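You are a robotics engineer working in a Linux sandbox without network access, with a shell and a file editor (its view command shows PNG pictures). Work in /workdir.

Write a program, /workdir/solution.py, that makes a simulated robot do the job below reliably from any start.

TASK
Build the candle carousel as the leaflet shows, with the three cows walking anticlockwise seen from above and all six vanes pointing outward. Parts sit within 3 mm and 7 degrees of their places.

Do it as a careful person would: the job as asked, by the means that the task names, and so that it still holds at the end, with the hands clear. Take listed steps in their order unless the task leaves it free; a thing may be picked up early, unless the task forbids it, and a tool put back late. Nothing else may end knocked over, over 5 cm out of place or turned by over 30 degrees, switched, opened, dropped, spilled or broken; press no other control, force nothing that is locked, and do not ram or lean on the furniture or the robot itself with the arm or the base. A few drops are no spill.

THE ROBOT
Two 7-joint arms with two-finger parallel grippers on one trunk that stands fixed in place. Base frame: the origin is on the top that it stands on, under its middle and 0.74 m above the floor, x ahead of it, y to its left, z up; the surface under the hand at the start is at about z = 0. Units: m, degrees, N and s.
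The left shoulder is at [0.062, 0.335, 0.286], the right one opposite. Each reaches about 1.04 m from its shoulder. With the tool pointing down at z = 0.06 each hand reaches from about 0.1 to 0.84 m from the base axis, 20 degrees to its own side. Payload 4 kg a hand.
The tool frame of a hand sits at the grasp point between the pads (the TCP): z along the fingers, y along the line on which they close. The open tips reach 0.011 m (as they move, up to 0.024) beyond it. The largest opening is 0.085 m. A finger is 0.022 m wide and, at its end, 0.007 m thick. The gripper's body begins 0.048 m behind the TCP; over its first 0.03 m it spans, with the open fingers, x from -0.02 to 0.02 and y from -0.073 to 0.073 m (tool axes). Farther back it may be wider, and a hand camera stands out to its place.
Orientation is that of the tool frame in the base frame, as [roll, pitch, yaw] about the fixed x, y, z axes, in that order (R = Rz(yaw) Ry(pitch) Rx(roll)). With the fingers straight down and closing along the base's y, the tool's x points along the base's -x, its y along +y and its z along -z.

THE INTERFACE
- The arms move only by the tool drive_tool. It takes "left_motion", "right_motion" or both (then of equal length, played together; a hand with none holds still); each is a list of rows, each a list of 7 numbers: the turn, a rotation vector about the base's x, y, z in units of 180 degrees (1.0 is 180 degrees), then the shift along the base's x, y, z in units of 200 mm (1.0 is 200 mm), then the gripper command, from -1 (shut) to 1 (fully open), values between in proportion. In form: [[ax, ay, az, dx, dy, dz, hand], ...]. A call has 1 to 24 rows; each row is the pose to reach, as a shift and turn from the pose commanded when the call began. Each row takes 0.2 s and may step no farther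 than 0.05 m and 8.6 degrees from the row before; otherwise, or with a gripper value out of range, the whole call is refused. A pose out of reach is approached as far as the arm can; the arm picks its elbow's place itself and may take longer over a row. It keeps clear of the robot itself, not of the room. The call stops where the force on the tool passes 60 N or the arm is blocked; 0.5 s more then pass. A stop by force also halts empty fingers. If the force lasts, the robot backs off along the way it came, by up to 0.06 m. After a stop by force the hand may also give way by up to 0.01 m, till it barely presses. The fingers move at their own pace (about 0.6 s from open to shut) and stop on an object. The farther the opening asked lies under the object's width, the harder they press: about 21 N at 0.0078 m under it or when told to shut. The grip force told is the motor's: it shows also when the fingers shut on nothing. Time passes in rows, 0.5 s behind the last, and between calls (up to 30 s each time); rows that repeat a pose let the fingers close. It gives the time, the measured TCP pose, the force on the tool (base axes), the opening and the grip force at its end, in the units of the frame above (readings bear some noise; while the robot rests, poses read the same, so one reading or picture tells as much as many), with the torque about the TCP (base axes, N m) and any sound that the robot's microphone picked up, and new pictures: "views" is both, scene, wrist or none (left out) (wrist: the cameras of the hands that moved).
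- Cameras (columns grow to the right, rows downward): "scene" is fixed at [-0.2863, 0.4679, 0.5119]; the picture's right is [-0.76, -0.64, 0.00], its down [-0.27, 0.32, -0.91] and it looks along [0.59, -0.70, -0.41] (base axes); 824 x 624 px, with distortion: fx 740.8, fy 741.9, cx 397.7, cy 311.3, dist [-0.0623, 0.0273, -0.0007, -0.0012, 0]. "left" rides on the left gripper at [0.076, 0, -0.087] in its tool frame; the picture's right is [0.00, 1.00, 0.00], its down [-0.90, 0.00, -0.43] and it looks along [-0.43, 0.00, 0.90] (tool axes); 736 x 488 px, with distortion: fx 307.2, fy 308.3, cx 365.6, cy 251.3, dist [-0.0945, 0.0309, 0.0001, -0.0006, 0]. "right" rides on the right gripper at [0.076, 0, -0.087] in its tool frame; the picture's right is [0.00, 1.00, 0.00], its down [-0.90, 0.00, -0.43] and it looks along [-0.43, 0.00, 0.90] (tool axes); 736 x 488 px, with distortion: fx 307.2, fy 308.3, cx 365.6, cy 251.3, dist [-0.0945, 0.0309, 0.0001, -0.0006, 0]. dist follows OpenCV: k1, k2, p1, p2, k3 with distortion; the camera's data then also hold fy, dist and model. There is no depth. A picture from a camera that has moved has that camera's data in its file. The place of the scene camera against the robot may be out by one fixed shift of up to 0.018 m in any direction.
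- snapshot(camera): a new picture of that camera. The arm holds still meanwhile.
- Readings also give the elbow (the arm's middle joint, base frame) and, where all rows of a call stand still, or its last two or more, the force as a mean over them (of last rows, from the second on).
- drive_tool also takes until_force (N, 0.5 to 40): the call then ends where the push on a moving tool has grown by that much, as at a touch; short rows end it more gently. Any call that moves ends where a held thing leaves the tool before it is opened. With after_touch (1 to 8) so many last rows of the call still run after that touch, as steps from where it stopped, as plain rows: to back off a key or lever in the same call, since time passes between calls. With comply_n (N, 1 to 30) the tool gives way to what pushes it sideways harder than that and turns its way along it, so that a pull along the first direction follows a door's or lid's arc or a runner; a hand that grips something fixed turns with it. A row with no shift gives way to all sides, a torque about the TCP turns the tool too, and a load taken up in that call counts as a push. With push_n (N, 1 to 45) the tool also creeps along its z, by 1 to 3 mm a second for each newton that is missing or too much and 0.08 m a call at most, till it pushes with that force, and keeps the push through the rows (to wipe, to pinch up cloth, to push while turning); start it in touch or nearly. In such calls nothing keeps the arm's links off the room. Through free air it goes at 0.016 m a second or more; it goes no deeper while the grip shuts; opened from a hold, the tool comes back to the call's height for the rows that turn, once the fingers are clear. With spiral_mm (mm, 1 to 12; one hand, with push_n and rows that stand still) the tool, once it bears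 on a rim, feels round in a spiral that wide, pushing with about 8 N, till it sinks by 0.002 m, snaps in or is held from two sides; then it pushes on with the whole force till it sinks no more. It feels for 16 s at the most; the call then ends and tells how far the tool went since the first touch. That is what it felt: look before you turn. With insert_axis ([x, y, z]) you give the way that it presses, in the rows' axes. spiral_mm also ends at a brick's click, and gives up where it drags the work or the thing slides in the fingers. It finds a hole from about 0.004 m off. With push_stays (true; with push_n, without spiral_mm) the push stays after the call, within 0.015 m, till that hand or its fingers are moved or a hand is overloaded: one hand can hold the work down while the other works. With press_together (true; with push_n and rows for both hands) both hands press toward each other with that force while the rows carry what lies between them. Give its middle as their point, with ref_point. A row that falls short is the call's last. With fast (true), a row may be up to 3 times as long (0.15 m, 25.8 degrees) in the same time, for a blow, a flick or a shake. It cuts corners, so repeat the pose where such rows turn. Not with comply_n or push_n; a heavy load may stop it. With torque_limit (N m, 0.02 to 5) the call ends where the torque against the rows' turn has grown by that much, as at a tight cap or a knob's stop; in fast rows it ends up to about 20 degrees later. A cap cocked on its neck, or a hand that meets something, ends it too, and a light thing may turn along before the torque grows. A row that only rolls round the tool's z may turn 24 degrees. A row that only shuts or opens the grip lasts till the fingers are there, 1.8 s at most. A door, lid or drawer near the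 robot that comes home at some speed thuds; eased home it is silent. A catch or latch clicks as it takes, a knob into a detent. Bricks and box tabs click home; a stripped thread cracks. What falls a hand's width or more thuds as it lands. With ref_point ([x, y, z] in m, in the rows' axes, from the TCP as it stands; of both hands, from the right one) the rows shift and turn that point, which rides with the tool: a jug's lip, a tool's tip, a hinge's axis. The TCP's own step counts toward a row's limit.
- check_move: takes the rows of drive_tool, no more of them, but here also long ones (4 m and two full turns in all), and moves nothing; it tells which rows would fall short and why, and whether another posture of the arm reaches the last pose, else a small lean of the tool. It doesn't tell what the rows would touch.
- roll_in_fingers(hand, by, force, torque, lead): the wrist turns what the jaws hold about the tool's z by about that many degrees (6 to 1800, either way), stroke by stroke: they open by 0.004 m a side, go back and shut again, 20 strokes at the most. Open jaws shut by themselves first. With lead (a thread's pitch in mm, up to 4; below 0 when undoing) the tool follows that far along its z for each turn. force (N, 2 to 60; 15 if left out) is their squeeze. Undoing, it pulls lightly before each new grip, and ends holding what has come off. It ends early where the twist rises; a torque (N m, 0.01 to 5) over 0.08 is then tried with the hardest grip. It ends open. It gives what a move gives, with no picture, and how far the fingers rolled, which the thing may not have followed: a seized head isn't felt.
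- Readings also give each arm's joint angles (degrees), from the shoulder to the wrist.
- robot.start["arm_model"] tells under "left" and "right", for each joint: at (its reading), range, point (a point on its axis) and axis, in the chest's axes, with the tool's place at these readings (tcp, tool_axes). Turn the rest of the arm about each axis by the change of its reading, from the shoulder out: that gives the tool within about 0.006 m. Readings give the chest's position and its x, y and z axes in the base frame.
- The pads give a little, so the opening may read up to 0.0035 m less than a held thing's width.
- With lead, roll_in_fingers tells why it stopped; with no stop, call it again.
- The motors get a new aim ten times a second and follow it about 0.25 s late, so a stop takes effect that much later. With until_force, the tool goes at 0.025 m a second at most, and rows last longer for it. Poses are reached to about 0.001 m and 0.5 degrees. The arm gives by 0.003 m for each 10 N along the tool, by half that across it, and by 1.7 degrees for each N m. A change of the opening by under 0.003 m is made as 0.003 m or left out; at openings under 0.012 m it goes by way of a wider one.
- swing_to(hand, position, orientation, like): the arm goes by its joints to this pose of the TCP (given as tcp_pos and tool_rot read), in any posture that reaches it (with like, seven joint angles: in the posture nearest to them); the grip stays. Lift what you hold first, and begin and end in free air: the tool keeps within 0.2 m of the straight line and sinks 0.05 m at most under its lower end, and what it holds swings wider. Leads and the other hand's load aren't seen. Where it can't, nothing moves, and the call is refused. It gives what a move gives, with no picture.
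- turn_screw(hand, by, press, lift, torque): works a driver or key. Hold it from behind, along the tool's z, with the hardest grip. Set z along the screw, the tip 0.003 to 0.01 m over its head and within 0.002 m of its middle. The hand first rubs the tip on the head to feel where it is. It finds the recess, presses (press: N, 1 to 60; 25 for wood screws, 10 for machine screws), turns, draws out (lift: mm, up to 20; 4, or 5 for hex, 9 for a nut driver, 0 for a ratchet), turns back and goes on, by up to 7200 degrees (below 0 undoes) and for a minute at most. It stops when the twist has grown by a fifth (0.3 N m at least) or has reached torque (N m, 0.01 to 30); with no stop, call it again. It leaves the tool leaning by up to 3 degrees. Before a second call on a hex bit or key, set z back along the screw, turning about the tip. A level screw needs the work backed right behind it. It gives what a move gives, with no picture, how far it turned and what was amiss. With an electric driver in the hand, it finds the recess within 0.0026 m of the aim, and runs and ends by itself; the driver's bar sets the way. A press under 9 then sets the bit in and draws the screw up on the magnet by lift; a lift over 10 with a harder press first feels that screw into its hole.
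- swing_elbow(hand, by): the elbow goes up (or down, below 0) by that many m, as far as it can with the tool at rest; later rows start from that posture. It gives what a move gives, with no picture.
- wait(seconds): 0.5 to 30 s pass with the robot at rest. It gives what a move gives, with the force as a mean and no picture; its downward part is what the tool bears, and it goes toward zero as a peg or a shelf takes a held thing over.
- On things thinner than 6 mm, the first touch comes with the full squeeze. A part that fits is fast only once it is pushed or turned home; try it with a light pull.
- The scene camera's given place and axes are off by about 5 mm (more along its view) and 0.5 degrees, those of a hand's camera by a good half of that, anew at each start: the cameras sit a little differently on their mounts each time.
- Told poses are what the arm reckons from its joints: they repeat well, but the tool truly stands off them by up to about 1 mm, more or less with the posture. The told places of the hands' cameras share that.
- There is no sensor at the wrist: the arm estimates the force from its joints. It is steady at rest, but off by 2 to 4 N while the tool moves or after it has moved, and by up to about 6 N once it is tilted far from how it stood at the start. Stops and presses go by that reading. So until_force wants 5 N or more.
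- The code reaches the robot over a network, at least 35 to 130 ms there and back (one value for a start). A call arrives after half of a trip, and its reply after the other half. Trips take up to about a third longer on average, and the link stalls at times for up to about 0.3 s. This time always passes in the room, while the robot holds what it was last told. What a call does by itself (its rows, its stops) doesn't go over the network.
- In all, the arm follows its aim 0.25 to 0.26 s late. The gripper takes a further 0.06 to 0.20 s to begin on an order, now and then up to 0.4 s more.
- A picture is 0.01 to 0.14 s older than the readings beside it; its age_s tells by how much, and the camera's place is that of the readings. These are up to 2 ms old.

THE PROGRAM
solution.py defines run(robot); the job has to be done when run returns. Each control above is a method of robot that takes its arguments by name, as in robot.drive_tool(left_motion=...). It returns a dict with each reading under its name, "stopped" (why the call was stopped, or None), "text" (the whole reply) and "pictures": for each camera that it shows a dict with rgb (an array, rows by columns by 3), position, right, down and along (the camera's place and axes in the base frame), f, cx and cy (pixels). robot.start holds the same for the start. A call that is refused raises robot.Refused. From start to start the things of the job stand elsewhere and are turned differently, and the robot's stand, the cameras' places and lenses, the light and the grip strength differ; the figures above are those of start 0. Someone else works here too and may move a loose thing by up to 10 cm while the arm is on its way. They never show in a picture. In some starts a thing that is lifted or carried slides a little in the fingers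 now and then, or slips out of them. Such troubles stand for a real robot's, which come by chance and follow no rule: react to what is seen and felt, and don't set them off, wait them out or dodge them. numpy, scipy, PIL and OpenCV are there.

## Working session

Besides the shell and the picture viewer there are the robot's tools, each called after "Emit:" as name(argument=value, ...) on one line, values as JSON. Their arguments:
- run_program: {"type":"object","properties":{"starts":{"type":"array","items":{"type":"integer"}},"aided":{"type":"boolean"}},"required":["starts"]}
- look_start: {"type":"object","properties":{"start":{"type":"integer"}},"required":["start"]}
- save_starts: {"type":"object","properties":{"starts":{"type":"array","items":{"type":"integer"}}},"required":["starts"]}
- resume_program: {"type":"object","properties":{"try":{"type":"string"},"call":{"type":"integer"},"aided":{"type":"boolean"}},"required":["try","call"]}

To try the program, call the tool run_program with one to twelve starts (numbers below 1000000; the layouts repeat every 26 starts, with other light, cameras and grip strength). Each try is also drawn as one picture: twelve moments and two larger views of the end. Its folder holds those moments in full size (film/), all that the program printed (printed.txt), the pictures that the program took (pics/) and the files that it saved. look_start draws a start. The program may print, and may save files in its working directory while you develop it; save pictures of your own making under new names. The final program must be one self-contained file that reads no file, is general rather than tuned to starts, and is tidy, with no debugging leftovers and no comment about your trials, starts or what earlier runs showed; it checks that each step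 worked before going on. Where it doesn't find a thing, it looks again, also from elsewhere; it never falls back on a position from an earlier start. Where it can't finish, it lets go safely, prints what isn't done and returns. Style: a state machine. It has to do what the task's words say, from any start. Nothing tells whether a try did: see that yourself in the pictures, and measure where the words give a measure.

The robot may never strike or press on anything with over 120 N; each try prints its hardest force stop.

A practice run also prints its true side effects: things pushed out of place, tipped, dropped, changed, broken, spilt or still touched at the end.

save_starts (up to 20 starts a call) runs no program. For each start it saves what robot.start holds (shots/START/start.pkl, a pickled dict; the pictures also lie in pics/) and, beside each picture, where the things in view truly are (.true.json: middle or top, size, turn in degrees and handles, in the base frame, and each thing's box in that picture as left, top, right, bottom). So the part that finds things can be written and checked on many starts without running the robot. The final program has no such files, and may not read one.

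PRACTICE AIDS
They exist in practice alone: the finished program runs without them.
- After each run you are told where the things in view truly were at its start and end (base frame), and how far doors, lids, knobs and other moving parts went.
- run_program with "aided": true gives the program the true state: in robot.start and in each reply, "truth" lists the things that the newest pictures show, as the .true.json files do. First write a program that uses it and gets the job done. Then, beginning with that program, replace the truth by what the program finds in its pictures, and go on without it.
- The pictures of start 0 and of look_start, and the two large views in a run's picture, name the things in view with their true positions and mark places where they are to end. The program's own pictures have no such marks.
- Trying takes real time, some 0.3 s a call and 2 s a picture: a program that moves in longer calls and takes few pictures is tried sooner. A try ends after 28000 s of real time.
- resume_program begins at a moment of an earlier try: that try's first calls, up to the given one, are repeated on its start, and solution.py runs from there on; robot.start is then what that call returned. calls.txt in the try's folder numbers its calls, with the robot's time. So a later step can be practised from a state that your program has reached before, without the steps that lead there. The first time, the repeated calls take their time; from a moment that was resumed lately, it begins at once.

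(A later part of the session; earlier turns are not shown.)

```bash
cd /workdir && cat src/c_shapes.py src/d_parts.py
```

```text
# ------------------------------------------------------------------ shapes as the cameras see them

TOP, LIGHT, DARK, BROWN, RED, HIDE, GREEN, WHITE = range(8)


def polygon(apothem, sides, centre=(0, 0), phase=0.0):
    """The corners of a regular polygon with a flat toward the phase angle."""
    a = np.radians(phase) + (np.arange(sides) + 0.5) * 2 * np.pi / sides
    return np.array(centre) + np.stack([np.cos(a), np.sin(a)], 1) * apothem / math.cos(math.pi / sides)


def circle(radius, sides=24, centre=(0, 0)):
    return polygon(radius * (1 - (math.pi / sides) ** 2 / 6), sides, centre)


def oblong(half_x, half_y, corner=0.0):
    signs = np.array([(1, 1), (-1, 1), (-1, -1), (1, -1)])
    if not corner:
        return signs * [half_x, half_y]
    a = np.radians(90 * np.arange(4)[:, None] + np.linspace(0, 90, 5))
    return (signs[:, None] * [half_x - corner, half_y - corner] + corner * np.stack([np.cos(a), np.sin(a)], 2)).reshape(-1, 2)


def flat(outline, z):
    """An outline in millimetres as points in metres at a height."""
    return MM * np.column_stack([outline, np.full(len(outline), z)])


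def prism(outline, low, high):
    return np.vstack([flat(outline, low), flat(outline, high)])


def cuboid(x0, x1, y0, y1, z0, z1):
    return MM * np.array(list(itertools.product((x0, x1), (y0, y1), (z0, z1))), float)


def lathe(*profile):
    return np.vstack([flat(circle(radius), z) for radius, z in profile])


def sideways(profile, half):
    """A profile drawn in the x-z plane, given a thickness along y."""
    return prism(np.array(profile, float), -half, half)[:, [0, 2, 1]]


class Hulls:
    """Convex bodies given by their face planes, to find what they hide."""

    def __init__(self, planes, counts):
        self.planes, self.counts = planes, np.asarray(counts, int)
        self.starts = np.cumsum(self.counts) - self.counts

    @classmethod
    def around(cls, solids):
        normals = np.concatenate([solids.poses[:, :3, :3], -solids.poses[:, :3, :3]], 2).transpose(0, 2, 1)
        reach = np.tile(solids.halves + solids.radii[:, None], 2) + np.einsum("nkj,nj->nk", normals, solids.poses[:, :3, 3])
        return cls(np.concatenate([normals, -reach[..., None]], 2).reshape(-1, 4), [6] * len(solids))

    def hold(self, points):
        return (np.maximum.reduceat(self.planes[:, :3] @ points.T + self.planes[:, 3:], self.starts) < 0).any(0)

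    def hide(self, points, eyes, margin):
        """Which points have a body, grown by the margin, between them and the eye."""
        if not len(self.counts) or not len(points):
            return np.zeros(len(points), bool)
        normals, offsets = self.planes[:, :3].astype("f4"), (self.planes[:, 3:] - margin).astype("f4")
        here = normals @ points.T.astype("f4") + offsets
        drop = here - (normals @ np.atleast_2d(eyes).T.astype("f4") + offsets)
        crossing = here / np.where(np.abs(drop) < 1e-9, np.float32(1e-9), drop)
        enter = np.maximum.reduceat(np.where(drop > -1e-9, crossing, 0), self.starts)
        leave = np.minimum.reduceat(np.where(drop > -1e-9, 1, crossing), self.starts)
        return (np.maximum(enter, 0) < np.minimum(leave, 1)).any(0)


class Shape:
    """A thing made of convex coloured pieces, with the outlines of holes and spots on its faces."""

    def __init__(self, pieces, marks=()):
        self.colours, self.pieces = (list(column) for column in zip(*pieces))
        self.points = np.vstack(self.pieces + list(marks))
        self.middle = (self.points.min(0) + self.points.max(0)) / 2
        self.radius = norm(self.points - self.middle).max()
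        edges, sides, planes, triangles, first = [], [], [], [], 0
        for colour, points in pieces:
            hull = ConvexHull(points)
            normals = hull.equations[:, :3]
            for face, corners in enumerate(hull.simplices):
                triangles.append((points[corners], normals[face], colour))
                for k, other in enumerate(hull.neighbors[face]):
                    if other > face and normals[face] @ normals[other] < 1 - 1e-7:
                        edges.append(first + np.delete(corners, k))
                        sides.append(normals[[face, other]])
            planes.append(hull.equations[np.unique(hull.equations.round(6) + 0.0, axis=0, return_index=True)[1]])
            first += len(points)
        self.sharp = [a @ b < 0.75 for a, b in sides] + [True] * sum(map(len, marks))
        for points in marks:
            normal = unit(np.cross(points[1] - points[0], points[2] - points[1]))
            edges += [(first + k, first + (k + 1) % len(points)) for k in range(len(points))]
            sides += [(normal, normal)] * len(points)
            first += len(points)
        self.hulls = Hulls(np.vstack(planes), [len(p) for p in planes])
        edges, sides, step = np.array(edges), np.array(sides), 0.2 * MM
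        middles = self.points[edges].mean(1)
        seam = np.zeros(len(edges), bool)
        for a, b in (sides.transpose(1, 0, 2), sides.transpose(1, 0, 2)[::-1]):
            onward = middles + 2 * step * unit(b - a * (a * b).sum(1, keepdims=True))
            seam |= self.hulls.hold(onward - step * a) & ~self.hulls.hold(onward + step * a) & ((a * b).sum(1) < 0.5)
        self.edges, self.sides, self.sharp = edges[~seam], sides[~seam], np.array(self.sharp)[~seam]
        self.triangles = [np.array(column) for column in zip(*triangles)]

    def outline(self, eye, spacing):
        """Points on the edges that face the eye, as (edge, share of the way along it)."""
        ends = self.points[self.edges]
        sight = unit(eye - ends.mean(1))
        facing = np.einsum("nkj,nj->nk", self.sides, sight)
        shown = np.flatnonzero((facing.max(1) > 0) & ((facing.min(1) <= 0) | self.sharp & (facing.min(1) > 0.12)))
        run = np.cumsum(norm(np.cross(ends[shown, 1] - ends[shown, 0], sight[shown])))
        steps = np.arange(spacing / 2, run[-1], spacing)
        k = np.searchsorted(run, steps)
        return shown[k], 1 - (run[k] - steps) / np.diff(run, prepend=0)[k]

    def patches(self):
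        """The outer surface in evenly spread patches: middles, normals, areas, colours and sides they show to."""
        corners, normals, colours = self.triangles
        areas = norm(np.cross(corners[:, 1] - corners[:, 0], corners[:, 2] - corners[:, 0])) / 2
        random, count = np.random.default_rng(0), 8000
        face = np.searchsorted(np.cumsum(areas), (np.arange(count) + 0.5) * areas.sum() / count)
        points = np.einsum("nk,nkj->nj", random.dirichlet((1, 1, 1), count), corners[face])
        outer = ~self.hulls.hold(points + 0.1 * MM * normals[face])
        points, normals, colours = points[outer], normals[face][outer], colours[face][outer]
        traits = np.column_stack([points / self.radius, 0.25 * normals, colours])
        middles = traits[np.linspace(0, len(traits) - 1, 150).astype(int)]
        for _ in range(8):
            member = np.unique(cKDTree(middles).query(traits)[1], return_inverse=True)[1]
            sizes = np.bincount(member)
            middles = np.stack([np.bincount(member, trait) for trait in traits.T], 1) / sizes[:, None]
        nearest = cKDTree(traits).query(middles)[1]
        points, normals = points[nearest], normals[nearest]
        eyes = unit(np.array(list(itertools.product(range(-3, 4), repeat=3))) + 1e-3)
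        shown = [~self.hulls.hide(points + 0.2 * MM * normals, eye, 0) | (normals @ eye < 0) for eye in eyes]
        return points, normals, sizes * areas.sum() / count, colours[nearest], np.array(shown, "f4")


# ------------------------------------------------------------------ the parts of the kit and the things round it

class Kind:
    """What a part looks like and what room it takes, in its own frame, which has z up when it is built in."""

    def __init__(self, name, pieces, marks=(), solids=None, symmetry=1):
        self.name, self.shape, self.symmetry = name, Shape(pieces, marks), symmetry
        self.solids = solids or join(block(points.min(0), points.max(0)) for _, points in pieces)


class Thing:
    def __init__(self, kind, place):
        self.kind, self.shape, self.place = kind, kind.shape, place

    @property
    def middle(self):
        return apply(self.place, self.shape.middle)

    def solids(self):
        return self.kind.solids.at(self.place)


def spot(x, z, length, height):
    return sideways(circle(1, 12) * [length, height] + [x, z], 6)


def hole(half, sides, x, y, z, phase=0):
    return flat(polygon(half, sides, (x, y), phase), z)


def column(radius, low, high):
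    return disc(radius * MM, low * MM, high * MM, 8)


BASE_TOP, SOCKET_RADIUS = 18, 69
BASE = Kind("base", [(DARK, prism(polygon(83, 12), 0, BASE_TOP))],
            [hole(3.25, 8, 0, 0, BASE_TOP)]
            + [mark for r in (SOCKET_RADIUS, -SOCKET_RADIUS) for mark in (
                hole(5.15, 8, r, 0, BASE_TOP), hole(7.5, 8, 0, r, BASE_TOP), flat(circle(12.5, 24, (0, r)), BASE_TOP + 0.3))],
            disc(83 * MM, 0, BASE_TOP * MM), 2)

PLATTER_TOP, SPINDLE_TOP, SLOT_RADIUS = 9.5, 142, 31
PLATTER = Kind("platter", [(LIGHT, prism(circle(49.85, 48), 0, PLATTER_TOP)),
                           (LIGHT, lathe((4, PLATTER_TOP), (4, SPINDLE_TOP - 0.7), (3.3, SPINDLE_TOP)))],
               [apply(turn(Z, a), flat(oblong(3.3, 7.3) + [SLOT_RADIUS, 0], PLATTER_TOP)) for a in (0, 120, 240)],
               disc(49.5 * MM, 0, PLATTER_TOP * MM) + column(4, -16, SPINDLE_TOP), 3)

COW = Kind("cow", [(HIDE, sideways([(-18.7, 12.3), (10.4, 12.3), (10.4, 28), (-16.7, 28), (-18.7, 26)], 5.75)),
                   (HIDE, sideways([(10.4, 18), (17.7, 19.5), (19.8, 27.3), (16.5, 30.2), (10.4, 28)], 5.75)),
                   (WHITE, sideways([(19.8, 27.3), (23.4, 22.7), (21.2, 18.3), (17.7, 19.5)], 6)),
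                   (HIDE, sideways([(-18.3, 2.8), (-14.8, 2.8), (-13.8, 12.3), (-18.7, 12.3)], 5.75)),
                   (HIDE, sideways([(5.6, 2.8), (9.2, 2.8), (10.4, 12.3), (4.6, 12.3)], 5.75)),
                   (GREEN, cuboid(-20.8, 14.2, -6.9, 6.9, 0, 2.8)), (GREEN, cuboid(-7, 7, -3, 3, -9, 0)),
                   (WHITE, spot(-9.7, 20.8, 5.2, 3.9)), (WHITE, spot(2.3, 18.5, 3.8, 3.4))])

PILLAR_SHOULDER = 115
PILLAR = Kind("pillar", [(LIGHT, lathe(*profile)) for profile in (
    ((9, 0), (9, 7), (6.5, 10)), ((6.5, 12), (8.45, 16), (6.5, 20)), ((7, 10), (7, 105)), ((6.5, 95), (8.45, 99), (6.5, 103)),
    ((6.5, 104.5), (9, 107), (9, PILLAR_SHOULDER)), ((4.9, PILLAR_SHOULDER), (4.9, 125), (3.9, 126)))],
    solids=column(4.9, -11, 126) + column(9, 0, PILLAR_SHOULDER), symmetry=0)

CANDLE = Kind("candle", [(RED, lathe((7, 0), (7, 49.5), (6.4, 52), (4.8, 54), (2, 54.6)))], solids=column(7, -12, 56), symmetry=0)

CROSSBAR = Kind("crossbar", [(DARK, prism(oblong(82, 12, 5.3), 0, 12))],
                [hole(4.95, 8, 0, 0, 12), hole(5.6, 8, SOCKET_RADIUS, 0, 12), hole(5.6, 8, -SOCKET_RADIUS, 0, 12)], symmetry=2)

HUB_TOP, VANE_RADIUS = 25, 19
HUB = Kind("hub", [(RED, prism(polygon(27, 6), 0, HUB_TOP))],
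           [apply(turn(Z, a), hole(3.2, 4, VANE_RADIUS, 0, HUB_TOP)) for a in range(0, 360, 60)], disc(27 * MM, 0, HUB_TOP * MM, 6), 6)

BLADE = shift((0, 0, 10.2 * MM)) @ turn(X, 28)
VANE = Kind("vane", [(LIGHT, cuboid(-4.9, 33.5, -4.8, 4.8, 0, 12.4)), (LIGHT, cuboid(-3, 3, -3, 3, -8.6, 0)),
                     (LIGHT, apply(BLADE, prism(np.array([(22, 8), (63.9, 18), (71.8, 12), (71.8, -12), (63.9, -18), (22, -8)]), -0.95, 0.95)))],
            solids=join([block((-0.0049, -0.0048, 0), (0.0335, 0.0048, 0.0124)), block((-0.003, -0.003, -0.0086), (0.003, 0.003, 0))]
                        + [block((x0 * MM, -w * MM, -MM), (x1 * MM, w * MM, MM)).at(BLADE)
                           for x0, x1, w in ((22, 71.8, 9.5), (32, 71.8, 12), (43, 69, 15), (54, 66, 17.5))]))

TRAY_TOP = 23.7
RACK = Kind("vane rack", [(BROWN, prism(oblong(32, 178, 6.5), 0, TRAY_TOP))], symmetry=2)
CANDLE_TRAY = Kind("candle tray", [(BROWN, prism(oblong(62.6, 60, 6.5), 0, TRAY_TOP))], symmetry=2)
PILLAR_TRAY = Kind("pillar tray", [(BROWN, prism(oblong(50, 23, 6.5), 0, TRAY_TOP))], symmetry=2)
STAND = Kind("platter stand", [(BROWN, prism(oblong(35, 35, 6.5), 0, TRAY_TOP))], [hole(3.25, 8, 0, 0, TRAY_TOP)], symmetry=4)
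FRAME = Kind("lantern frame", [(BROWN, apply(turn(Z, a), cuboid(24, 56.5, -56.5, 24, 0, 11.8))) for a in range(0, 360, 90)], symmetry=4)
```

```bash
cd /workdir && cat src/e_vision.py src/f_colour.py
```

```text
# ------------------------------------------------------------------ pictures and edges

CANVAS = (792, 536)
CENTRE = np.array(CANVAS) / 2
GAMMA = 1.9


class Lens:
    """One hand camera: how to straighten its pictures, and how far off its told place it sits."""

    def __init__(self, picture):
        self.focal = float(picture["f"])
        given = np.array([[picture["f"], 0, picture["cx"]], [0, picture["fy"], picture["cy"]], [0, 0, 1.0]])
        wanted = np.array([[self.focal, 0, CENTRE[0]], [0, self.focal, CENTRE[1]], [0, 0, 1.0]])
        self.maps = cv2.initUndistortRectifyMap(given, np.array(picture["dist"], float), None, wanted, CANVAS, cv2.CV_32FC1)
        height, width = picture["rgb"].shape[:2]
        self.covered = (np.abs(self.maps[0] - width / 2) < width / 2 - 3) & (np.abs(self.maps[1] - height / 2) < height / 2 - 3)
        self.offset = np.eye(4)
        self.table_tone = np.zeros(3)


class View:
    """A straightened picture with the place it was taken from and the robot parts that block it."""

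    def __init__(self, lens, picture, blocking):
        self.lens = lens
        self.rgb = cv2.remap(np.ascontiguousarray(picture["rgb"]), *lens.maps, cv2.INTER_CUBIC, borderMode=cv2.BORDER_REPLICATE)
        self.told = frame(picture["along"], np.array(picture["right"], float), picture["position"])
        self.offset = np.eye(4)
        self.free = lens.covered.astype(np.uint8)
        corners = np.array(list(itertools.product((-1, 1), repeat=3)))
        for t, half, radius in zip(blocking.poses, blocking.halves, blocking.radii):
            self.paint(self.free, apply(t, corners * (half + radius)), 0)

    @property
    def pose(self):
        return self.told @ self.lens.offset @ self.offset

    def project(self, points):
        """Pixels and depths of points in the base frame."""
        seen = apply(inverse(self.pose), points)
        depth = np.maximum(seen[..., 2:], 1e-3)
        return seen[..., :2] * (self.lens.focal / depth) + CENTRE, seen[..., 2]

    def paint(self, image, points, value):
        """Fill the outline of a convex body."""
        pixels, depth = self.project(points)
        if (depth > 0.01).any():
            outline = cv2.convexHull(np.rint(8 * np.clip(pixels[depth > 0.01], -3000, 3000)).astype(np.int32))
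            cv2.fillConvexPoly(image, outline, value, shift=3)

    def faces(self, thing):
        """Whether some of a thing may be in the picture."""
        pixel, depth = self.project(apply(thing.place, thing.shape.middle))
        return depth > 0.04 and (np.abs(pixel - CENTRE) < CENTRE + thing.shape.radius * self.lens.focal / depth).all()

    def sees(self, pixels):
        return sample(self.free, pixels, cv2.INTER_NEAREST) > 0


def sample(image, pixels, how=cv2.INTER_LINEAR):
    """The picture's values at pixels of any array shape; zero outside it."""
    count = pixels[..., 0].size
    rows = np.zeros((-(-count // 256) or 1, 256, 2), "f4")
    rows.reshape(-1, 2)[:count] = pixels.reshape(-1, 2)
    return cv2.remap(image, rows, None, how).reshape(-1, *image.shape[2:])[:count].reshape(pixels.shape[:-1] + image.shape[2:])


class Edges:
    """Points on a thing's visible edges in one view, and the steps in brightness found across them."""

    def __init__(self, view, shape, place, others, reach, spacing=3.0):
        eye = view.pose[:3, 3]
        own_eye = apply(inverse(place), eye)
        pixel = norm(own_eye - shape.middle) / view.lens.focal
        edge, share = shape.outline(own_eye, pixel * max(spacing, shape.radius / pixel / 30))
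        a, b = shape.points[shape.edges[edge]].transpose(1, 0, 2)
        points = a + share[:, None] * (b - a)
        pixels, depth = view.project(apply(place, points))
        keep = np.flatnonzero(view.sees(pixels) & (depth > 0.03))
        keep = keep[~shape.hulls.hide(points[keep], own_eye, -0.05 * MM)]
        for other_shape, other_place in others:
            to_other = inverse(other_place) @ place
            middle = apply(inverse(to_other), other_shape.middle) - own_eye
            sight = points[keep] - own_eye
            share_of_way = np.clip(sight @ middle / (sight * sight).sum(1), 0, 1)
            near = np.flatnonzero(norm(sight * share_of_way[:, None] - middle) < other_shape.radius)
            if len(near):
                hidden = other_shape.hulls.hide(apply(to_other, points[keep[near]] + 1.5 * MM * unit(-sight[near])),
                                                apply(to_other, own_eye), 0.3 * MM)
                keep = np.delete(keep, near[hidden])
        self.edge, self.share, self.points, self.pixels = edge[keep], share[keep], points[keep], pixels[keep]
        along = unit(view.project(apply(place, self.points + MM * unit(b - a)[keep]))[0] - self.pixels)
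        self.normals = along[:, ::-1] * [1, -1]
        self.find_steps(view, along, reach)
        to_camera = inverse(view.pose) @ place
        seen = apply(to_camera, self.points)
        pull = np.column_stack([self.normals, -(self.normals * seen[:, :2]).sum(1) / seen[:, 2]]) * view.lens.focal / seen[:, 2:]
        self.by_camera = -np.hstack([np.cross(seen, pull), pull])
        pull = pull @ to_camera[:3, :3]
        self.by_thing = np.hstack([np.cross(self.points, pull), pull])

    def find_steps(self, view, along, reach):
        steps = np.arange(-reach - 2, reach + 2.1, 0.5)
        pixels = (self.pixels[:, None, None] + steps[:, None, None] * self.normals[:, None, None]
                  + np.array([-1.3, 0, 1.3])[:, None] * along[:, None, None])
        profile = sample(view.rgb, pixels).mean(2, dtype="f4") ** GAMMA
        size = norm(profile[:, 4:] + profile[:, 3:-1] - profile[:, 1:-3] - profile[:, :-4]) / 3
        before, peak, after = size[:, :-2], size[:, 1:-1], size[:, 2:]
        brightness = (profile[:, 3:-3].mean(2) + 30) ** (1 / GAMMA)
        contrast = peak / (GAMMA * brightness ** (GAMMA - 1)) / (1.6 + 0.02 * brightness)
        free = view.sees(pixels[:, 3:-3, 1])
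        self.strengths = ((peak > before) & (peak >= after) & free) * contrast ** 3 / (1 + contrast ** 3)
        self.offsets = steps[3:-3] + 0.25 * (before - after) / np.minimum(before + after - 2 * peak, -1e-6)

    def match(self, moved, blur):
        """Where the points are drawn to, and how firmly, if they have moved by so many pixels."""
        weights = self.strengths * np.exp(-0.5 * np.minimum(((self.offsets - moved[:, None]) / blur) ** 2, 50))
        total = weights.sum(1) + 1e-9
        return (weights * self.offsets).sum(1) / total, total / (total + 0.25)


class Belief:
    """How far a thing may be from a place: degrees about and metres along the given axes."""

    def __init__(self, place, turns, shifts, axes=None):
        self.place, self.axes = place, shift(place[:3, 3]) if axes is None else axes
        self.spread = np.r_[np.radians(turns) * np.ones(3), np.multiply(shifts, np.ones(3))]
        t = inverse(self.axes) @ place
        carry = np.block([[t[:3, :3], np.zeros((3, 3))], [np.cross(np.eye(3), t[:3, 3]) @ t[:3, :3], t[:3, :3]]])
        self.whiten = carry / self.spread[:, None]

    def miss(self, places):
        t = inverse(self.axes) @ places @ inverse(self.place) @ self.axes
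        return np.concatenate([rotation_vector(t), t[..., :3, 3]], -1) / self.spread

    def varied(self, places, spread, random):
        """The places, each moved at random along the axes as they ride with it."""
        axes = inverse(self.place) @ self.axes
        moves = twists(random.normal(size=(len(places), 6)) * np.minimum(spread, self.spread))
        level_axes = places @ axes
        level_axes[:, :3, :3] = self.axes[:3, :3]
        return level_axes @ moves @ np.linalg.inv(level_axes) @ places


POSTURE_ERROR = Belief(np.eye(4), 0.07, 0.4 * MM)
MOUNT_ERROR = Belief(np.eye(4), 0.4, 3 * MM)
ROUGH = ((8, 3.0), (5, 2.0), (3, 1.2), (2, 0.7), (2, 0.5))
FINE = ROUGH[2:]


def fit(things, beliefs, views, others=(), stages=FINE, loose_views=False, loose_lenses=False):
    """Move the things till their edges lie on those in the pictures; tells the share that found one."""
    lenses = list(dict.fromkeys(view.lens for view in views)) if loose_lenses else []
    cameras = (list(views) if loose_views else []) + lenses
    slots = {owner: slice(6 * i, 6 * i + 6) for i, owner in enumerate(list(things) + cameras)}
    for reach, blur in stages:
        base, lean = np.zeros((6 * len(slots),) * 2), np.zeros(6 * len(slots))
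        priors = [(thing, belief, thing.place) for thing, belief in zip(things, beliefs)]
        priors += [(camera, MOUNT_ERROR if camera in lenses else POSTURE_ERROR, camera.offset) for camera in cameras]
        for owner, belief, place in priors:
            base[slots[owner], slots[owner]] = belief.whiten.T @ belief.whiten
            lean[slots[owner]] = -belief.whiten.T @ belief.miss(place)
        found = []
        for thing, view in itertools.product(things, views):
            if view.faces(thing):
                edges = Edges(view, thing.shape, thing.place, [(t.shape, t.place) for t in (*things, *others) if t is not thing], reach)
                owners = [thing] + [camera for camera in (view, view.lens) if camera in slots]
                found.append((thing, edges, np.r_[tuple(slots[owner] for owner in owners)],
                              np.hstack([edges.by_thing] + [edges.by_camera] * (len(owners) - 1))))
        step = np.zeros(len(lean))
        for _ in range(4):
            normal, side = base.copy(), lean.copy()
            for _, edges, index, jacobian in found:
                wanted, weight = edges.match(jacobian @ step[index], blur)
                weighted = jacobian.T * (weight / (0.25 + blur ** 2))
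                normal[np.ix_(index, index)] += weighted @ jacobian
                side[index] += weighted @ wanted
            step = np.linalg.solve(normal, side)
        for thing in things:
            thing.place = thing.place @ twist(step[slots[thing]])
        for camera in cameras:
            camera.offset = camera.offset @ twist(step[slots[camera]])
    shares = []
    for thing in things:
        weights = np.concatenate([edges.match(jacobian @ step[index], 0.5)[1] for t, edges, index, jacobian in found if t is thing] + [[]])
        shares.append(weights.sum() / 0.8 / (len(weights) + 8))
    return shares


# ------------------------------------------------------------------ colours, and finding things by them

# Each paint as a few clouds of tones (see tones) relative to the table's: middle, and the root of the spread.
PAINTS = (
    (TOP, (-1.20, -0.100, 0.070), (0.600, 0.030, 0.070, -0.020, -0.024, 0.030)),
    (TOP, (-0.30, -0.068, 0.033), (0.200, 0.007, 0.032, -0.006, -0.009, 0.014)),
    (TOP, (-0.00, 0.004, -0.003), (0.158, 0.007, 0.024, -0.005, -0.006, 0.012)),
    (LIGHT, (-0.45, -0.411, 0.160), (0.300, 0.015, 0.053, -0.017, -0.012, 0.019)),
    (LIGHT, (0.16, -0.275, 0.092), (0.208, 0.032, 0.039, -0.015, -0.012, 0.014)),
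    (LIGHT, (0.41, -0.213, 0.051), (0.170, 0.011, 0.034, -0.015, -0.012, 0.018)),
    (DARK, (-1.04, -0.217, 0.298), (0.300, 0.016, 0.072, -0.006, -0.028, 0.026)),
    (DARK, (-0.43, -0.165, 0.242), (0.171, 0.026, 0.058, -0.020, -0.027, 0.019)),
    (DARK, (-0.21, -0.018, 0.144), (0.185, 0.045, 0.051, -0.038, -0.035, 0.019)),
    (BROWN, (-0.90, -0.321, 0.283), (0.242, 0.002, 0.048, -0.013, -0.008, 0.023)),
    (BROWN, (-0.23, -0.225, 0.197), (0.179, 0.030, 0.051, -0.017, -0.018, 0.014)),
    (RED, (-1.32, -0.112, 1.178), (0.329, 0.008, 0.078, 0.010, -0.043, 0.147)),
    (RED, (-0.30, 0.110, 0.666), (0.314, 0.035, 0.034, -0.157, -0.063, 0.094)),
    (HIDE, (-0.85, -0.348, 0.481), (0.395, 0.100, 0.082, -0.100, -0.056, 0.053)),
    (HIDE, (-0.34, -0.242, 0.399), (0.273, 0.095, 0.080, -0.059, -0.040, 0.023)),
    (GREEN, (-1.49, -0.394, -0.249), (0.391, -0.072, 0.129, -0.049, 0.047, 0.149)),
    (GREEN, (-0.54, -0.414, -0.419), (0.275, 0.037, 0.098, -0.003, 0.084, 0.079)),
    (WHITE, (-0.17, 0.001, 0.047), (0.191, 0.017, 0.040, -0.020, -0.007, 0.034)),
    (WHITE, (0.39, 0.100, -0.061), (0.258, 0.015, 0.024, -0.028, -0.006, 0.024)),
)
TONE_LOW, TONE_STEP, TONE_COUNT = np.array([-3, -1, -0.9], "f4"), np.array([0.1, 0.016, 0.016], "f4"), (42, 88, 160)


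def tones(rgb):
    """Lightness, blueness and redness on a logarithmic scale."""
    logs = np.log(np.asarray(rgb, "f4") + 6)
    return np.stack([logs[..., 1], logs[..., 2] - logs[..., 1], logs[..., 0] - logs[..., 1]], -1)


@functools.cache
def tone_table():
    """For each paint and tone, from -1 (surely not this paint) to 1 (surely it)."""
    grid = TONE_LOW + TONE_STEP * np.indices(TONE_COUNT, "f4").reshape(3, -1).T
    density = np.zeros((8, len(grid)), "f4")
    for paint, middle, numbers in PAINTS:
        root = np.zeros((3, 3), "f4")
        root[np.tril_indices(3)] = numbers
        off = (grid - np.array(middle, "f4")) @ np.linalg.inv(root).T
        density[paint] += (1 + (off * off).sum(1) / 8) ** -5.5 / np.linalg.det(root)
    return (2 * density / (density.sum(0) + 0.3) - 1).astype("f2")


def evidence(view, paints, known=(), low=(0, 0), high=CANVAS, above=1.0):
    """How far each pixel of a window speaks for each paint. Known things explain their own pixels,
    and those that reach over the given height may hide what is looked for."""
    window = slice(low[1], high[1]), slice(low[0], high[0])
    tone = tones(cv2.GaussianBlur(view.rgb[window].astype("f4"), (0, 0), 0.8)) - view.lens.table_tone.astype("f4")
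    cell = np.rint((tone - TONE_LOW) / TONE_STEP).astype(np.int32)
    index = np.ravel_multi_index(cell.transpose(2, 0, 1), TONE_COUNT, mode="clip")
    maps = np.array([tone_table()[paint][index] for paint in paints], "f4")
    explained, hidden = np.zeros((2, *view.free.shape), np.uint8)
    for thing in known:
        if view.faces(thing):
            for paint, points in zip(thing.shape.colours, thing.shape.pieces):
                points = apply(thing.place, points)
                for mask, applies in ((explained, paint in paints), (hidden, points[:, 2].max() > above)):
                    if applies:
                        view.paint(mask, points, 1)
    explained = cv2.dilate(explained[window], np.ones((4, 4))) > 0
    maps = np.where(explained, np.minimum(maps, 0), maps)
    return np.where(hidden[window] > 0, np.maximum(maps, -0.25), maps) * view.free[window]


class Judge:
    """Scores places of a shape by how much of its paint it covers in some views, and how little else."""

    def __init__(self, shape, views, known, centre, reach):
        points, normals, self.areas, colours, self.shown = shape.patches
        self.middle, self.normals = shape.middle, normals.T.astype("f4")
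        self.points = np.vstack([points.T, np.ones(len(points))]).astype("f4")
        paints, self.layers = np.unique(colours, return_inverse=True)
        self.windows = []
        for view in views:
            pixel, depth = view.project(centre)
            half = reach * view.lens.focal / max(depth - reach, 0.03) * (1 + 0.3 * norm(pixel - CENTRE) / view.lens.focal)
            low, high = (np.clip(pixel + sign * half, 0, CANVAS).astype(int) for sign in (-1, 1))
            if depth > 0.04 and (high - low).min() > 8:
                maps = np.pad(evidence(view, list(paints), known, low, high, centre[2] + 4 * MM), ((0, 0), (2, 2), (2, 2)))
                lens = np.array([[view.lens.focal, 0, CENTRE[0] - low[0] + 2], [0, view.lens.focal, CENTRE[1] - low[1] + 2], [0, 0, 1]])
                self.windows.append((view.pose[:3, 3], lens @ inverse(view.pose)[:3], depth, maps, view.lens.focal))
        self.blurred = []

    def focus(self, blur):
        self.blurred = [np.vstack([cv2.GaussianBlur(layer, (0, 0), max(blur * focal / depth, 0.5)) for layer in maps])
                        for _, _, depth, maps, focal in self.windows]

    def __call__(self, places):
        """The area in square metres that fits less the area that does not, and the area that is in sight."""
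        score, sighted = np.zeros((2, len(places)))
        for (eye, projection, depth, maps, _), image in zip(self.windows, self.blurred):
            sight = unit(np.einsum("nji,nj->ni", places[:, :3, :3], eye - places[:, :3, 3]) - self.middle)
            weights = np.maximum(sight.astype("f4") @ self.normals, 0) * self.shown[np.rint(3 * sight + 3).astype(int) @ [49, 7, 1]]
            u, v, w = ((projection @ places).transpose(1, 0, 2).reshape(-1, 4).astype("f4") @ self.points).reshape(3, len(places), -1)
            w = 1 / np.maximum(w, 0.02)
            rows = np.clip(v * w, 0, maps.shape[1] - 1) + (self.layers * maps.shape[1]).astype("f4")
            found = cv2.remap(image, u * w, rows, cv2.INTER_LINEAR)
            weights *= w * w
            score += (weights * found) @ self.areas * depth ** 2
            sighted += (weights * (np.abs(found) > 0.02)) @ self.areas * depth ** 2
        return score, sighted


def distinct(kind, places, count, apart=0.004):
    """The first places that differ from those before them."""
    marks = kind.shape.middle + kind.shape.radius * 0.6 * np.array([Z, -Z, X, Y][:4 if kind.symmetry == 1 else 2])
    spots = np.einsum("nij,kj->nki", places[:, :3, :3], marks) + places[:, None, :3, 3]
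    chosen, free = [], np.ones(len(places), bool)
    while free.any() and len(chosen) < count:
        chosen.append(np.argmax(free))
        free &= norm(spots - spots[chosen[-1]]).max(1) > apart
    return chosen


def search(kind, belief, judge, tries):
    """The places that the colours speak for most, found by narrowing down a random crowd."""
    random = np.random.default_rng(1)
    points = kind.shape.points[ConvexHull(kind.shape.points).vertices]

    def rated(places):
        places[:, 2, 3] -= np.minimum((places[:, 2, :3] @ points.T).min(1) + places[:, 2, 3] + MM, 0)
        return judge(places)[0] - 2e-6 * len(judge.windows) * (belief.miss(places) ** 2).sum(1)

    places = belief.varied(np.tile(belief.place, (tries, 1, 1)), 9, random)
    places[0] = belief.place
    for share, children, step in ((1 / 12, 8, 4), (1 / 24, 10, 3), (1 / 50, 14, 2.2), (1 / 100, 20, 1.6), (0, 30, 1.1), (0, 30, 0.7), (0, 30, 0.5)):
        judge.focus(step * 0.6 * MM)
        places = places[np.argsort(-rated(places))[:tries // 4]]
        places = places[distinct(kind, places, max(round(tries * share), 4), 0.005)]
        spread = np.repeat([step * MM / (0.45 * kind.shape.radius), step * MM], 3)
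        for _ in range(2):
            brood = belief.varied(np.repeat(places, children, 0), spread * 0.8, random)
            brood[::children] = places
            best = rated(brood).reshape(-1, children).argmax(1)
            places = brood[best + children * np.arange(len(places))]
    scores = rated(places)
    order = np.argsort(-scores)
    return places[order][scores[order] >= scores.max() - 0.2 * abs(scores.max())]


def recognise(kind, belief, views, known, tries=600):
    """The thing at its best place within the belief, with how well its colours and its edges fit there."""
    centre = apply(belief.place, kind.shape.middle)
    judge = Judge(kind.shape, views, known, centre, kind.shape.radius + 2.5 * belief.spread[3:].max() + 0.005)
    options = []
    for place in search(kind, belief, judge, tries) if judge.windows else ():
        thing = Thing(kind, place)
        near = Belief(place, 6, 3 * MM, shift(thing.middle)) if belief.spread[:3].max() > 0.6 else belief
        thing.support = fit([thing], [near], views, known, FINE)[0]
        (score,), (sighted,) = judge(thing.place[None])
        thing.score, thing.cover = score, score / (sighted + 2e-5)
        options.append(thing)
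    most = max([abs(thing.score) for thing in options] + [1e-9])
    return max(options, key=lambda thing: thing.score / most + thing.support, default=None)
```

```bash
cd /workdir && cat src/g_kinematics.py src/h_arm.py
```

```text
# ------------------------------------------------------------------ kinematics

def spin(axis, angles):
    """Rotation matrices about one axis for many angles."""
    k = np.cross(np.eye(3), axis)
    a = np.asarray(angles)[..., None, None]
    return np.eye(3) + np.sin(a) * k + (1 - np.cos(a)) * (k @ k)


class Kinematics:
    """One arm, with joint angles in radians and poses in the base frame."""

    def __init__(self, model, chest):
        self.limits = np.radians(model["range"])
        self.points = apply(chest, model["point"])
        self.axes = unit(np.array(model["axis"]) @ chest[:3, :3].T)
        self.tool = chest @ frame(model["tool_axes"][2], np.array(model["tool_axes"][0]), model["tcp"])
        links, tools = self.forward(-np.radians(model["at"])[None])
        self.points = np.array([apply(t, p) for t, p in zip(links[0], self.points)])
        self.axes = np.array([t[:3, :3] @ a for t, a in zip(links[0], self.axes)])
        self.tool = tools[0]
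        self.shoulder = self.points[1]
        self.upper = norm(self.points[3] - self.points[1])
        self.fore = norm(self.points[5] - self.points[3])
        self.hand = norm(self.tool[:3, 3] - self.points[5])
        self.senses = np.sign(self.axes.sum(1))

    def forward(self, q):
        """How each link has moved from the stretched-up posture, and the tool's pose."""
        steps = np.zeros((len(q), 7, 4, 4))
        steps[..., 3, 3] = 1
        for j in range(7):
            r = spin(self.axes[j], q[:, j])
            steps[:, j, :3, :3] = r
            steps[:, j, :3, 3] = self.points[j] - r @ self.points[j]
            if j:
                steps[:, j] = steps[:, j - 1] @ steps[:, j]
        return steps, steps[:, 6] @ self.tool

    def tool_at(self, q):
        return self.forward(np.asarray(q)[None])[1][0]

    def room(self, q):
        """How far the joints are from their limits at the least."""
        return np.minimum(q - self.limits[:, 0], self.limits[:, 1] - q).min(-1)

    def guesses(self, target, swivels):
        """Closed-form postures that leave out the small sideways offsets of the links."""
        reach = target[:3, 3] - self.hand * target[:3, 2] - self.shoulder
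        d = norm(reach)
        bend = (d * d - self.upper ** 2 - self.fore ** 2) / (2 * self.upper * self.fore)
        if abs(bend) >= 1:
            return np.zeros((0, 7))
        u = reach / d
        v = unit(Z - u * u[2])
        along = (d * d + self.upper ** 2 - self.fore ** 2) / (2 * d)
        a = np.radians(swivels)[:, None]
        elbow = along * u + math.sqrt(self.upper ** 2 - along ** 2) * (np.cos(a) * v + np.sin(a) * np.cross(u, v))
        q = np.zeros((len(elbow), 7))
        q[:, 0] = np.arctan2(elbow[:, 1], elbow[:, 0])
        q[:, 1] = np.arccos(np.clip(elbow[:, 2] / self.upper, -1, 1))
        r = spin(Z, q[:, 0]) @ spin(Y, q[:, 1])
        fore = np.einsum("nji,nj->ni", r, reach - elbow)
        q[:, 2] = np.arctan2(fore[:, 1], fore[:, 0])
        q[:, 3] = math.acos(bend)
        r = r @ spin(Z, q[:, 2]) @ spin(Y, q[:, 3])
        wrist = r.transpose(0, 2, 1) @ target[:3, :3] @ self.tool[:3, :3].T
        q[:, 4] = np.arctan2(wrist[:, 1, 2], wrist[:, 0, 2])
        q[:, 5] = np.arccos(np.clip(wrist[:, 2, 2], -1, 1))
        q[:, 6] = np.arctan2(wrist[:, 2, 1], -wrist[:, 2, 0])
        q = np.vstack([q, q * [1, -1, 1, 1, 1, 1, 1] + [np.pi, 0, np.pi, 0, 0, 0, 0]])
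        q = np.vstack([q, q * [1, 1, 1, 1, 1, -1, 1] + [0, 0, 0, 0, np.pi, 0, np.pi]])
        return wrapped(q * self.senses, 2 * np.pi)

    def solve(self, target, q, rounds=4):
        """Bring each posture to the target by least joint motion; also tells which got there."""
        q = np.array(q, float)
        for k in range(rounds + 1):
            links, tools = self.forward(q)
            miss = np.hstack([0.3 * rotation_vector(target[..., :3, :3] @ tools[:, :3, :3].transpose(0, 2, 1)),
                              target[..., :3, 3] - tools[:, :3, 3]])
            if k == rounds or np.abs(miss).max() < 2e-5:
                break
            axes = np.einsum("njab,jb->nja", links[..., :3, :3], self.axes)
            points = np.einsum("njab,jb->nja", links[..., :3, :3], self.points) + links[..., :3, 3]
            jacobian = np.concatenate([0.3 * axes, np.cross(axes, tools[:, None, :3, 3] - points)], 2)
            gram = jacobian.transpose(0, 2, 1) @ jacobian + 1e-5 * np.eye(6)
            q += np.clip((jacobian @ np.linalg.solve(gram, miss[..., None]))[..., 0], -0.4, 0.4)
        return q, norm(miss) < 5e-4


# ------------------------------------------------------------------ one arm

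class Trouble(Exception):
    """A step did not go as planned."""


SWIVELS = np.arange(-75, 76, 15)
JOINT_COST = np.array([1.0, 1.0, 0.7, 0.7, 0.4, 0.5, 0.25])


class Arm:
    """Postures, routes and moves of one arm, kept clear of the solids it is given."""

    def __init__(self, link, side):
        self.link, self.side = link, side
        start = link.reading
        chest = pose(np.array(start["chest axes"]).T, start["chest position"])
        self.kin = Kinematics(start["arm_model"][side], chest)
        p, axes = self.kin.points, self.kin.axes
        self.column = rod(p[0] * [1, 1, 0], p[1], 0.055) + rod(p[1] - 0.01 * Z, p[1], 0.075)
        self.limbs = join([rod(p[1] + 0.05 * Z, p[3], 0.056),
                           rod(p[3] - 0.028 * axes[3], p[3] + 0.028 * axes[3], 0.056),
                           rod(p[3], p[5], 0.049),
                           rod(p[5] - 0.025 * axes[5], p[5] + 0.025 * axes[5], 0.046),
                           rod(p[5], p[5] + 0.07 * Z, 0.052)])
        self.limb_links = [1, 2, 3, 4, 5]
        self.aim = self.tool
        self.opening = OPEN
        self.load = Solids()
        self.random = np.random.default_rng(0)

    def read(self, name):
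        return np.array(self.link.reading[f"{self.side}_{name}"], float)

    @property
    def tool(self):
        return pose(Rotation.from_euler("xyz", self.read("tool_rot"), degrees=True).as_matrix(), self.read("tcp_pos"))

    @property
    def joints(self):
        return np.radians(self.read("joint angles"))

    @property
    def width(self):
        return float(self.read("gripper_width"))

    def hand(self):
        return hand_solids(max(self.width, self.opening)) + self.load

    def solids(self, q=None, hand=None):
        """The whole arm in a posture, as an obstacle for the other one."""
        links, tools = self.kin.forward((self.joints if q is None else q)[None])
        limbs = Solids(links[0, self.limb_links] @ self.limbs.poses, self.limbs.halves, self.limbs.radii)
        return self.column + limbs + (self.hand() if hand is None else hand).at(tools[0])

    def limb_gaps(self, q, world, cap=0.05):
        """Clearance of the links from the world, and of the hand from its own shoulder."""
        links, tools = self.kin.forward(q)
        gaps = gaps_of(links[:, self.limb_links] @ self.limbs.poses, self.limbs, world, cap)
        gaps = np.minimum(gaps, clearance(PALM, tools, self.column, cap))
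        upper_arm = np.linalg.inv(links[:, 1]) @ tools
        return np.minimum(gaps, clearance(PALM, upper_arm, self.limbs.only([0]), cap))

    def postures(self, target, world, near=None):
        """Postures that reach a pose with the links clear, and their costs, the best first."""
        q = self.kin.guesses(target, SWIVELS)
        q = q[self.kin.room(q) > 0.08]
        if len(q):
            q, reached = self.kin.solve(target, q, 3)
            q = q[reached & (self.kin.room(q) > 0.12)]
        if not len(q):
            return q, np.zeros(0)
        gaps = self.limb_gaps(q, world)
        elbow = self.kin.shoulder[2] + self.kin.upper * np.cos(q[:, 1])
        cost = (0.25 * np.abs(q - (self.joints if near is None else near)) @ JOINT_COST
                + 30 * (0.05 - gaps) + 4 * np.maximum(0.45 - self.kin.room(q), 0)
                + 4 * np.maximum(0.58 - elbow, 0) + 3 * np.maximum(0.35 - np.abs(q[:, 5]), 0)
                + 3 * np.maximum(0.4 - q[:, 3], 0) + 0.6 * (q[:, 1] < 0))
        order = [i for i in np.argsort(cost) if gaps[i] > 0.015]
        return q[order], cost[order]

    def follow(self, q, targets, world):
        """The posture after straight moves through these poses, or None if a limit or solid is in the way."""
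        here, trace = self.kin.tool_at(q), [q]
        for target in targets:
            distance, angle = difference(here, target)
            count = math.ceil(max(distance / 0.04, angle / 12, 1e-3))
            for k in range(1, count + 1):
                q, reached = self.kin.solve(between(here, target, k / count), q[None], 3)
                q = q[0]
                if not reached[0] or self.kin.room(q) < 0.07:
                    return None
                trace.append(q)
            here = target
        return q if self.limb_gaps(np.array(trace), world).min() > 0.012 else None

    def gaps_along(self, q, world, hand):
        tools = self.kin.forward(q)[1]
        return np.minimum(self.limb_gaps(q, world, 0.03), clearance(hand, tools, world + self.column, 0.03))

    def route(self, goal, world):
        """Postures to pass on a free way to the goal posture, or None."""
        start, hand = self.joints, self.hand()
        ends = np.array([start, goal])
        end_gaps = self.gaps_along(ends, world, hand)

        def free(a, b):
            q = np.linspace(a, b, int(np.abs(b - a).max() / 0.035) + 2)
            away = np.abs(q[:, None] - ends).max(2)
            wanted = np.minimum(0.025, (np.minimum(end_gaps, 0.02) - 0.004 + 0.05 * away).min(1))
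            return all((self.gaps_along(q[k::4], world, hand) > wanted[k::4]).all() for k in (2, 0, 1, 3) if k < len(q))

        if free(start, goal):
            return [goal]
        trees = [[(start, None)], [(goal, None)]]
        for tree in trees:
            root = tree[0][0]
            for rise in (0.06, 0.12, 0.2):
                q, reached = self.kin.solve(shift(rise * Z) @ self.kin.tool_at(root), root[None], 6)
                if reached[0] and self.kin.room(q[0]) > 0.05 and free(tree[-1][0], q[0]):
                    tree.append((q[0], tree[-1]))
        for attempt in range(500):
            grow, other = trees[attempt % 2], trees[1 - attempt % 2]
            if attempt > 1:
                wish = start + self.random.random() * (goal - start) + self.random.normal(0, 0.7, 7)
                wish = np.clip(wish, *(self.kin.limits + [0.1, -0.1]).T)
                node = min(grow, key=lambda n: np.abs(n[0] - wish) @ JOINT_COST)
                step = node[0] + (wish - node[0]) * min(1, 0.7 / np.abs(wish - node[0]).max())
                if not free(node[0], step):
                    continue
                grow.append((step, node))
            meeting = min(other[-1:] if attempt < 2 else other, key=lambda n: np.abs(n[0] - grow[-1][0]) @ JOINT_COST)
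            if free(grow[-1][0], meeting[0]):
                path = self.branch(grow[-1])[::-1] + self.branch(meeting)
                return self.shortened(path[::-1] if attempt % 2 else path, free)
        return None

    @staticmethod
    def branch(node):
        return [node[0]] + (Arm.branch(node[1]) if node[1] else [])

    @staticmethod
    def shortened(path, free):
        kept, i = [], 0
        while i < len(path) - 1:
            i = next(j for j in range(len(path) - 1, i, -1) if j == i + 1 or free(path[i], path[j]))
            kept.append(path[i])
        return kept

    def swing(self, q):
        """Go straight in joint space, in as many pieces as keep the tool near a straight line."""
        tools = self.kin.forward(np.linspace(self.joints, q, 9))[1][:, :3, 3]
        if (norm(tools - np.linspace(tools[0], tools[-1], 9)).max() > 0.12
                or tools[:, 2].min() < min(tools[0, 2], tools[-1, 2]) - 0.03):
            self.swing((self.joints + q) / 2)
            return self.swing(q)
        target = self.kin.tool_at(q)
        self.link.call("swing_to", hand=self.side, position=target[:3, 3].tolist(), like=np.degrees(q).tolist(),
                       orientation=Rotation.from_matrix(target[:3, :3]).as_euler("xyz", degrees=True).tolist())
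        self.aim = target
        if self.link.reading["stopped"] or difference(self.tool, target)[0] > 0.01:
            self.aim = self.tool
            raise Trouble(f"the {self.side} arm was stopped on its way")

    def travel(self, goal, world):
        path = self.route(goal, world)
        if path is None:
            raise Trouble(f"the {self.side} arm has no free way")
        for q in path:
            self.swing(q)

    def drive(self, targets, **options):
        """One call that passes these poses, one to a row; tells why it stopped, if it did."""
        grip = 2 * self.opening / OPEN - 1
        rows = [[*(rotation_vector(t @ inverse(self.aim)) / np.pi).tolist(),
                 *((t[:3, 3] - self.aim[:3, 3]) / 0.2).tolist(), grip] for t in targets]
        stopped = self.link.call("drive_tool", **{self.side + "_motion": rows}, **options)["stopped"]
        self.aim = targets[-1]
        if stopped or difference(self.tool, self.aim)[0] > 0.004:
            self.aim = self.tool
        return stopped

    def slide(self, target, pace=0.025, **options):
        """Move the tool straight to a pose, so many metres to a row."""
        start = self.aim
        distance, angle = difference(start, target)
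        count = math.ceil(max(distance / pace, angle / 6, 1e-3))
        rows = [between(start, target, k / count) for k in range(1, count + 1)]
        for i in range(0, count, 24):
            stopped = self.drive(rows[i:i + 24], **options)
            if stopped:
                return stopped
        return None

    def set_fingers(self, opening):
        self.opening = float(np.clip(opening, 0, OPEN))
        self.drive([self.aim] * 2)


class Link:
    """The robot's interface, with the newest readings kept."""

    def __init__(self, robot):
        self.robot, self.reading = robot, dict(robot.start)

    def call(self, name, **arguments):
        try:
            reply = getattr(self.robot, name)(**arguments)
        except self.robot.Refused as refusal:
            raise Trouble(f"{name} was refused: {refusal}") from None
        self.reading.update(reply)
        return reply
```

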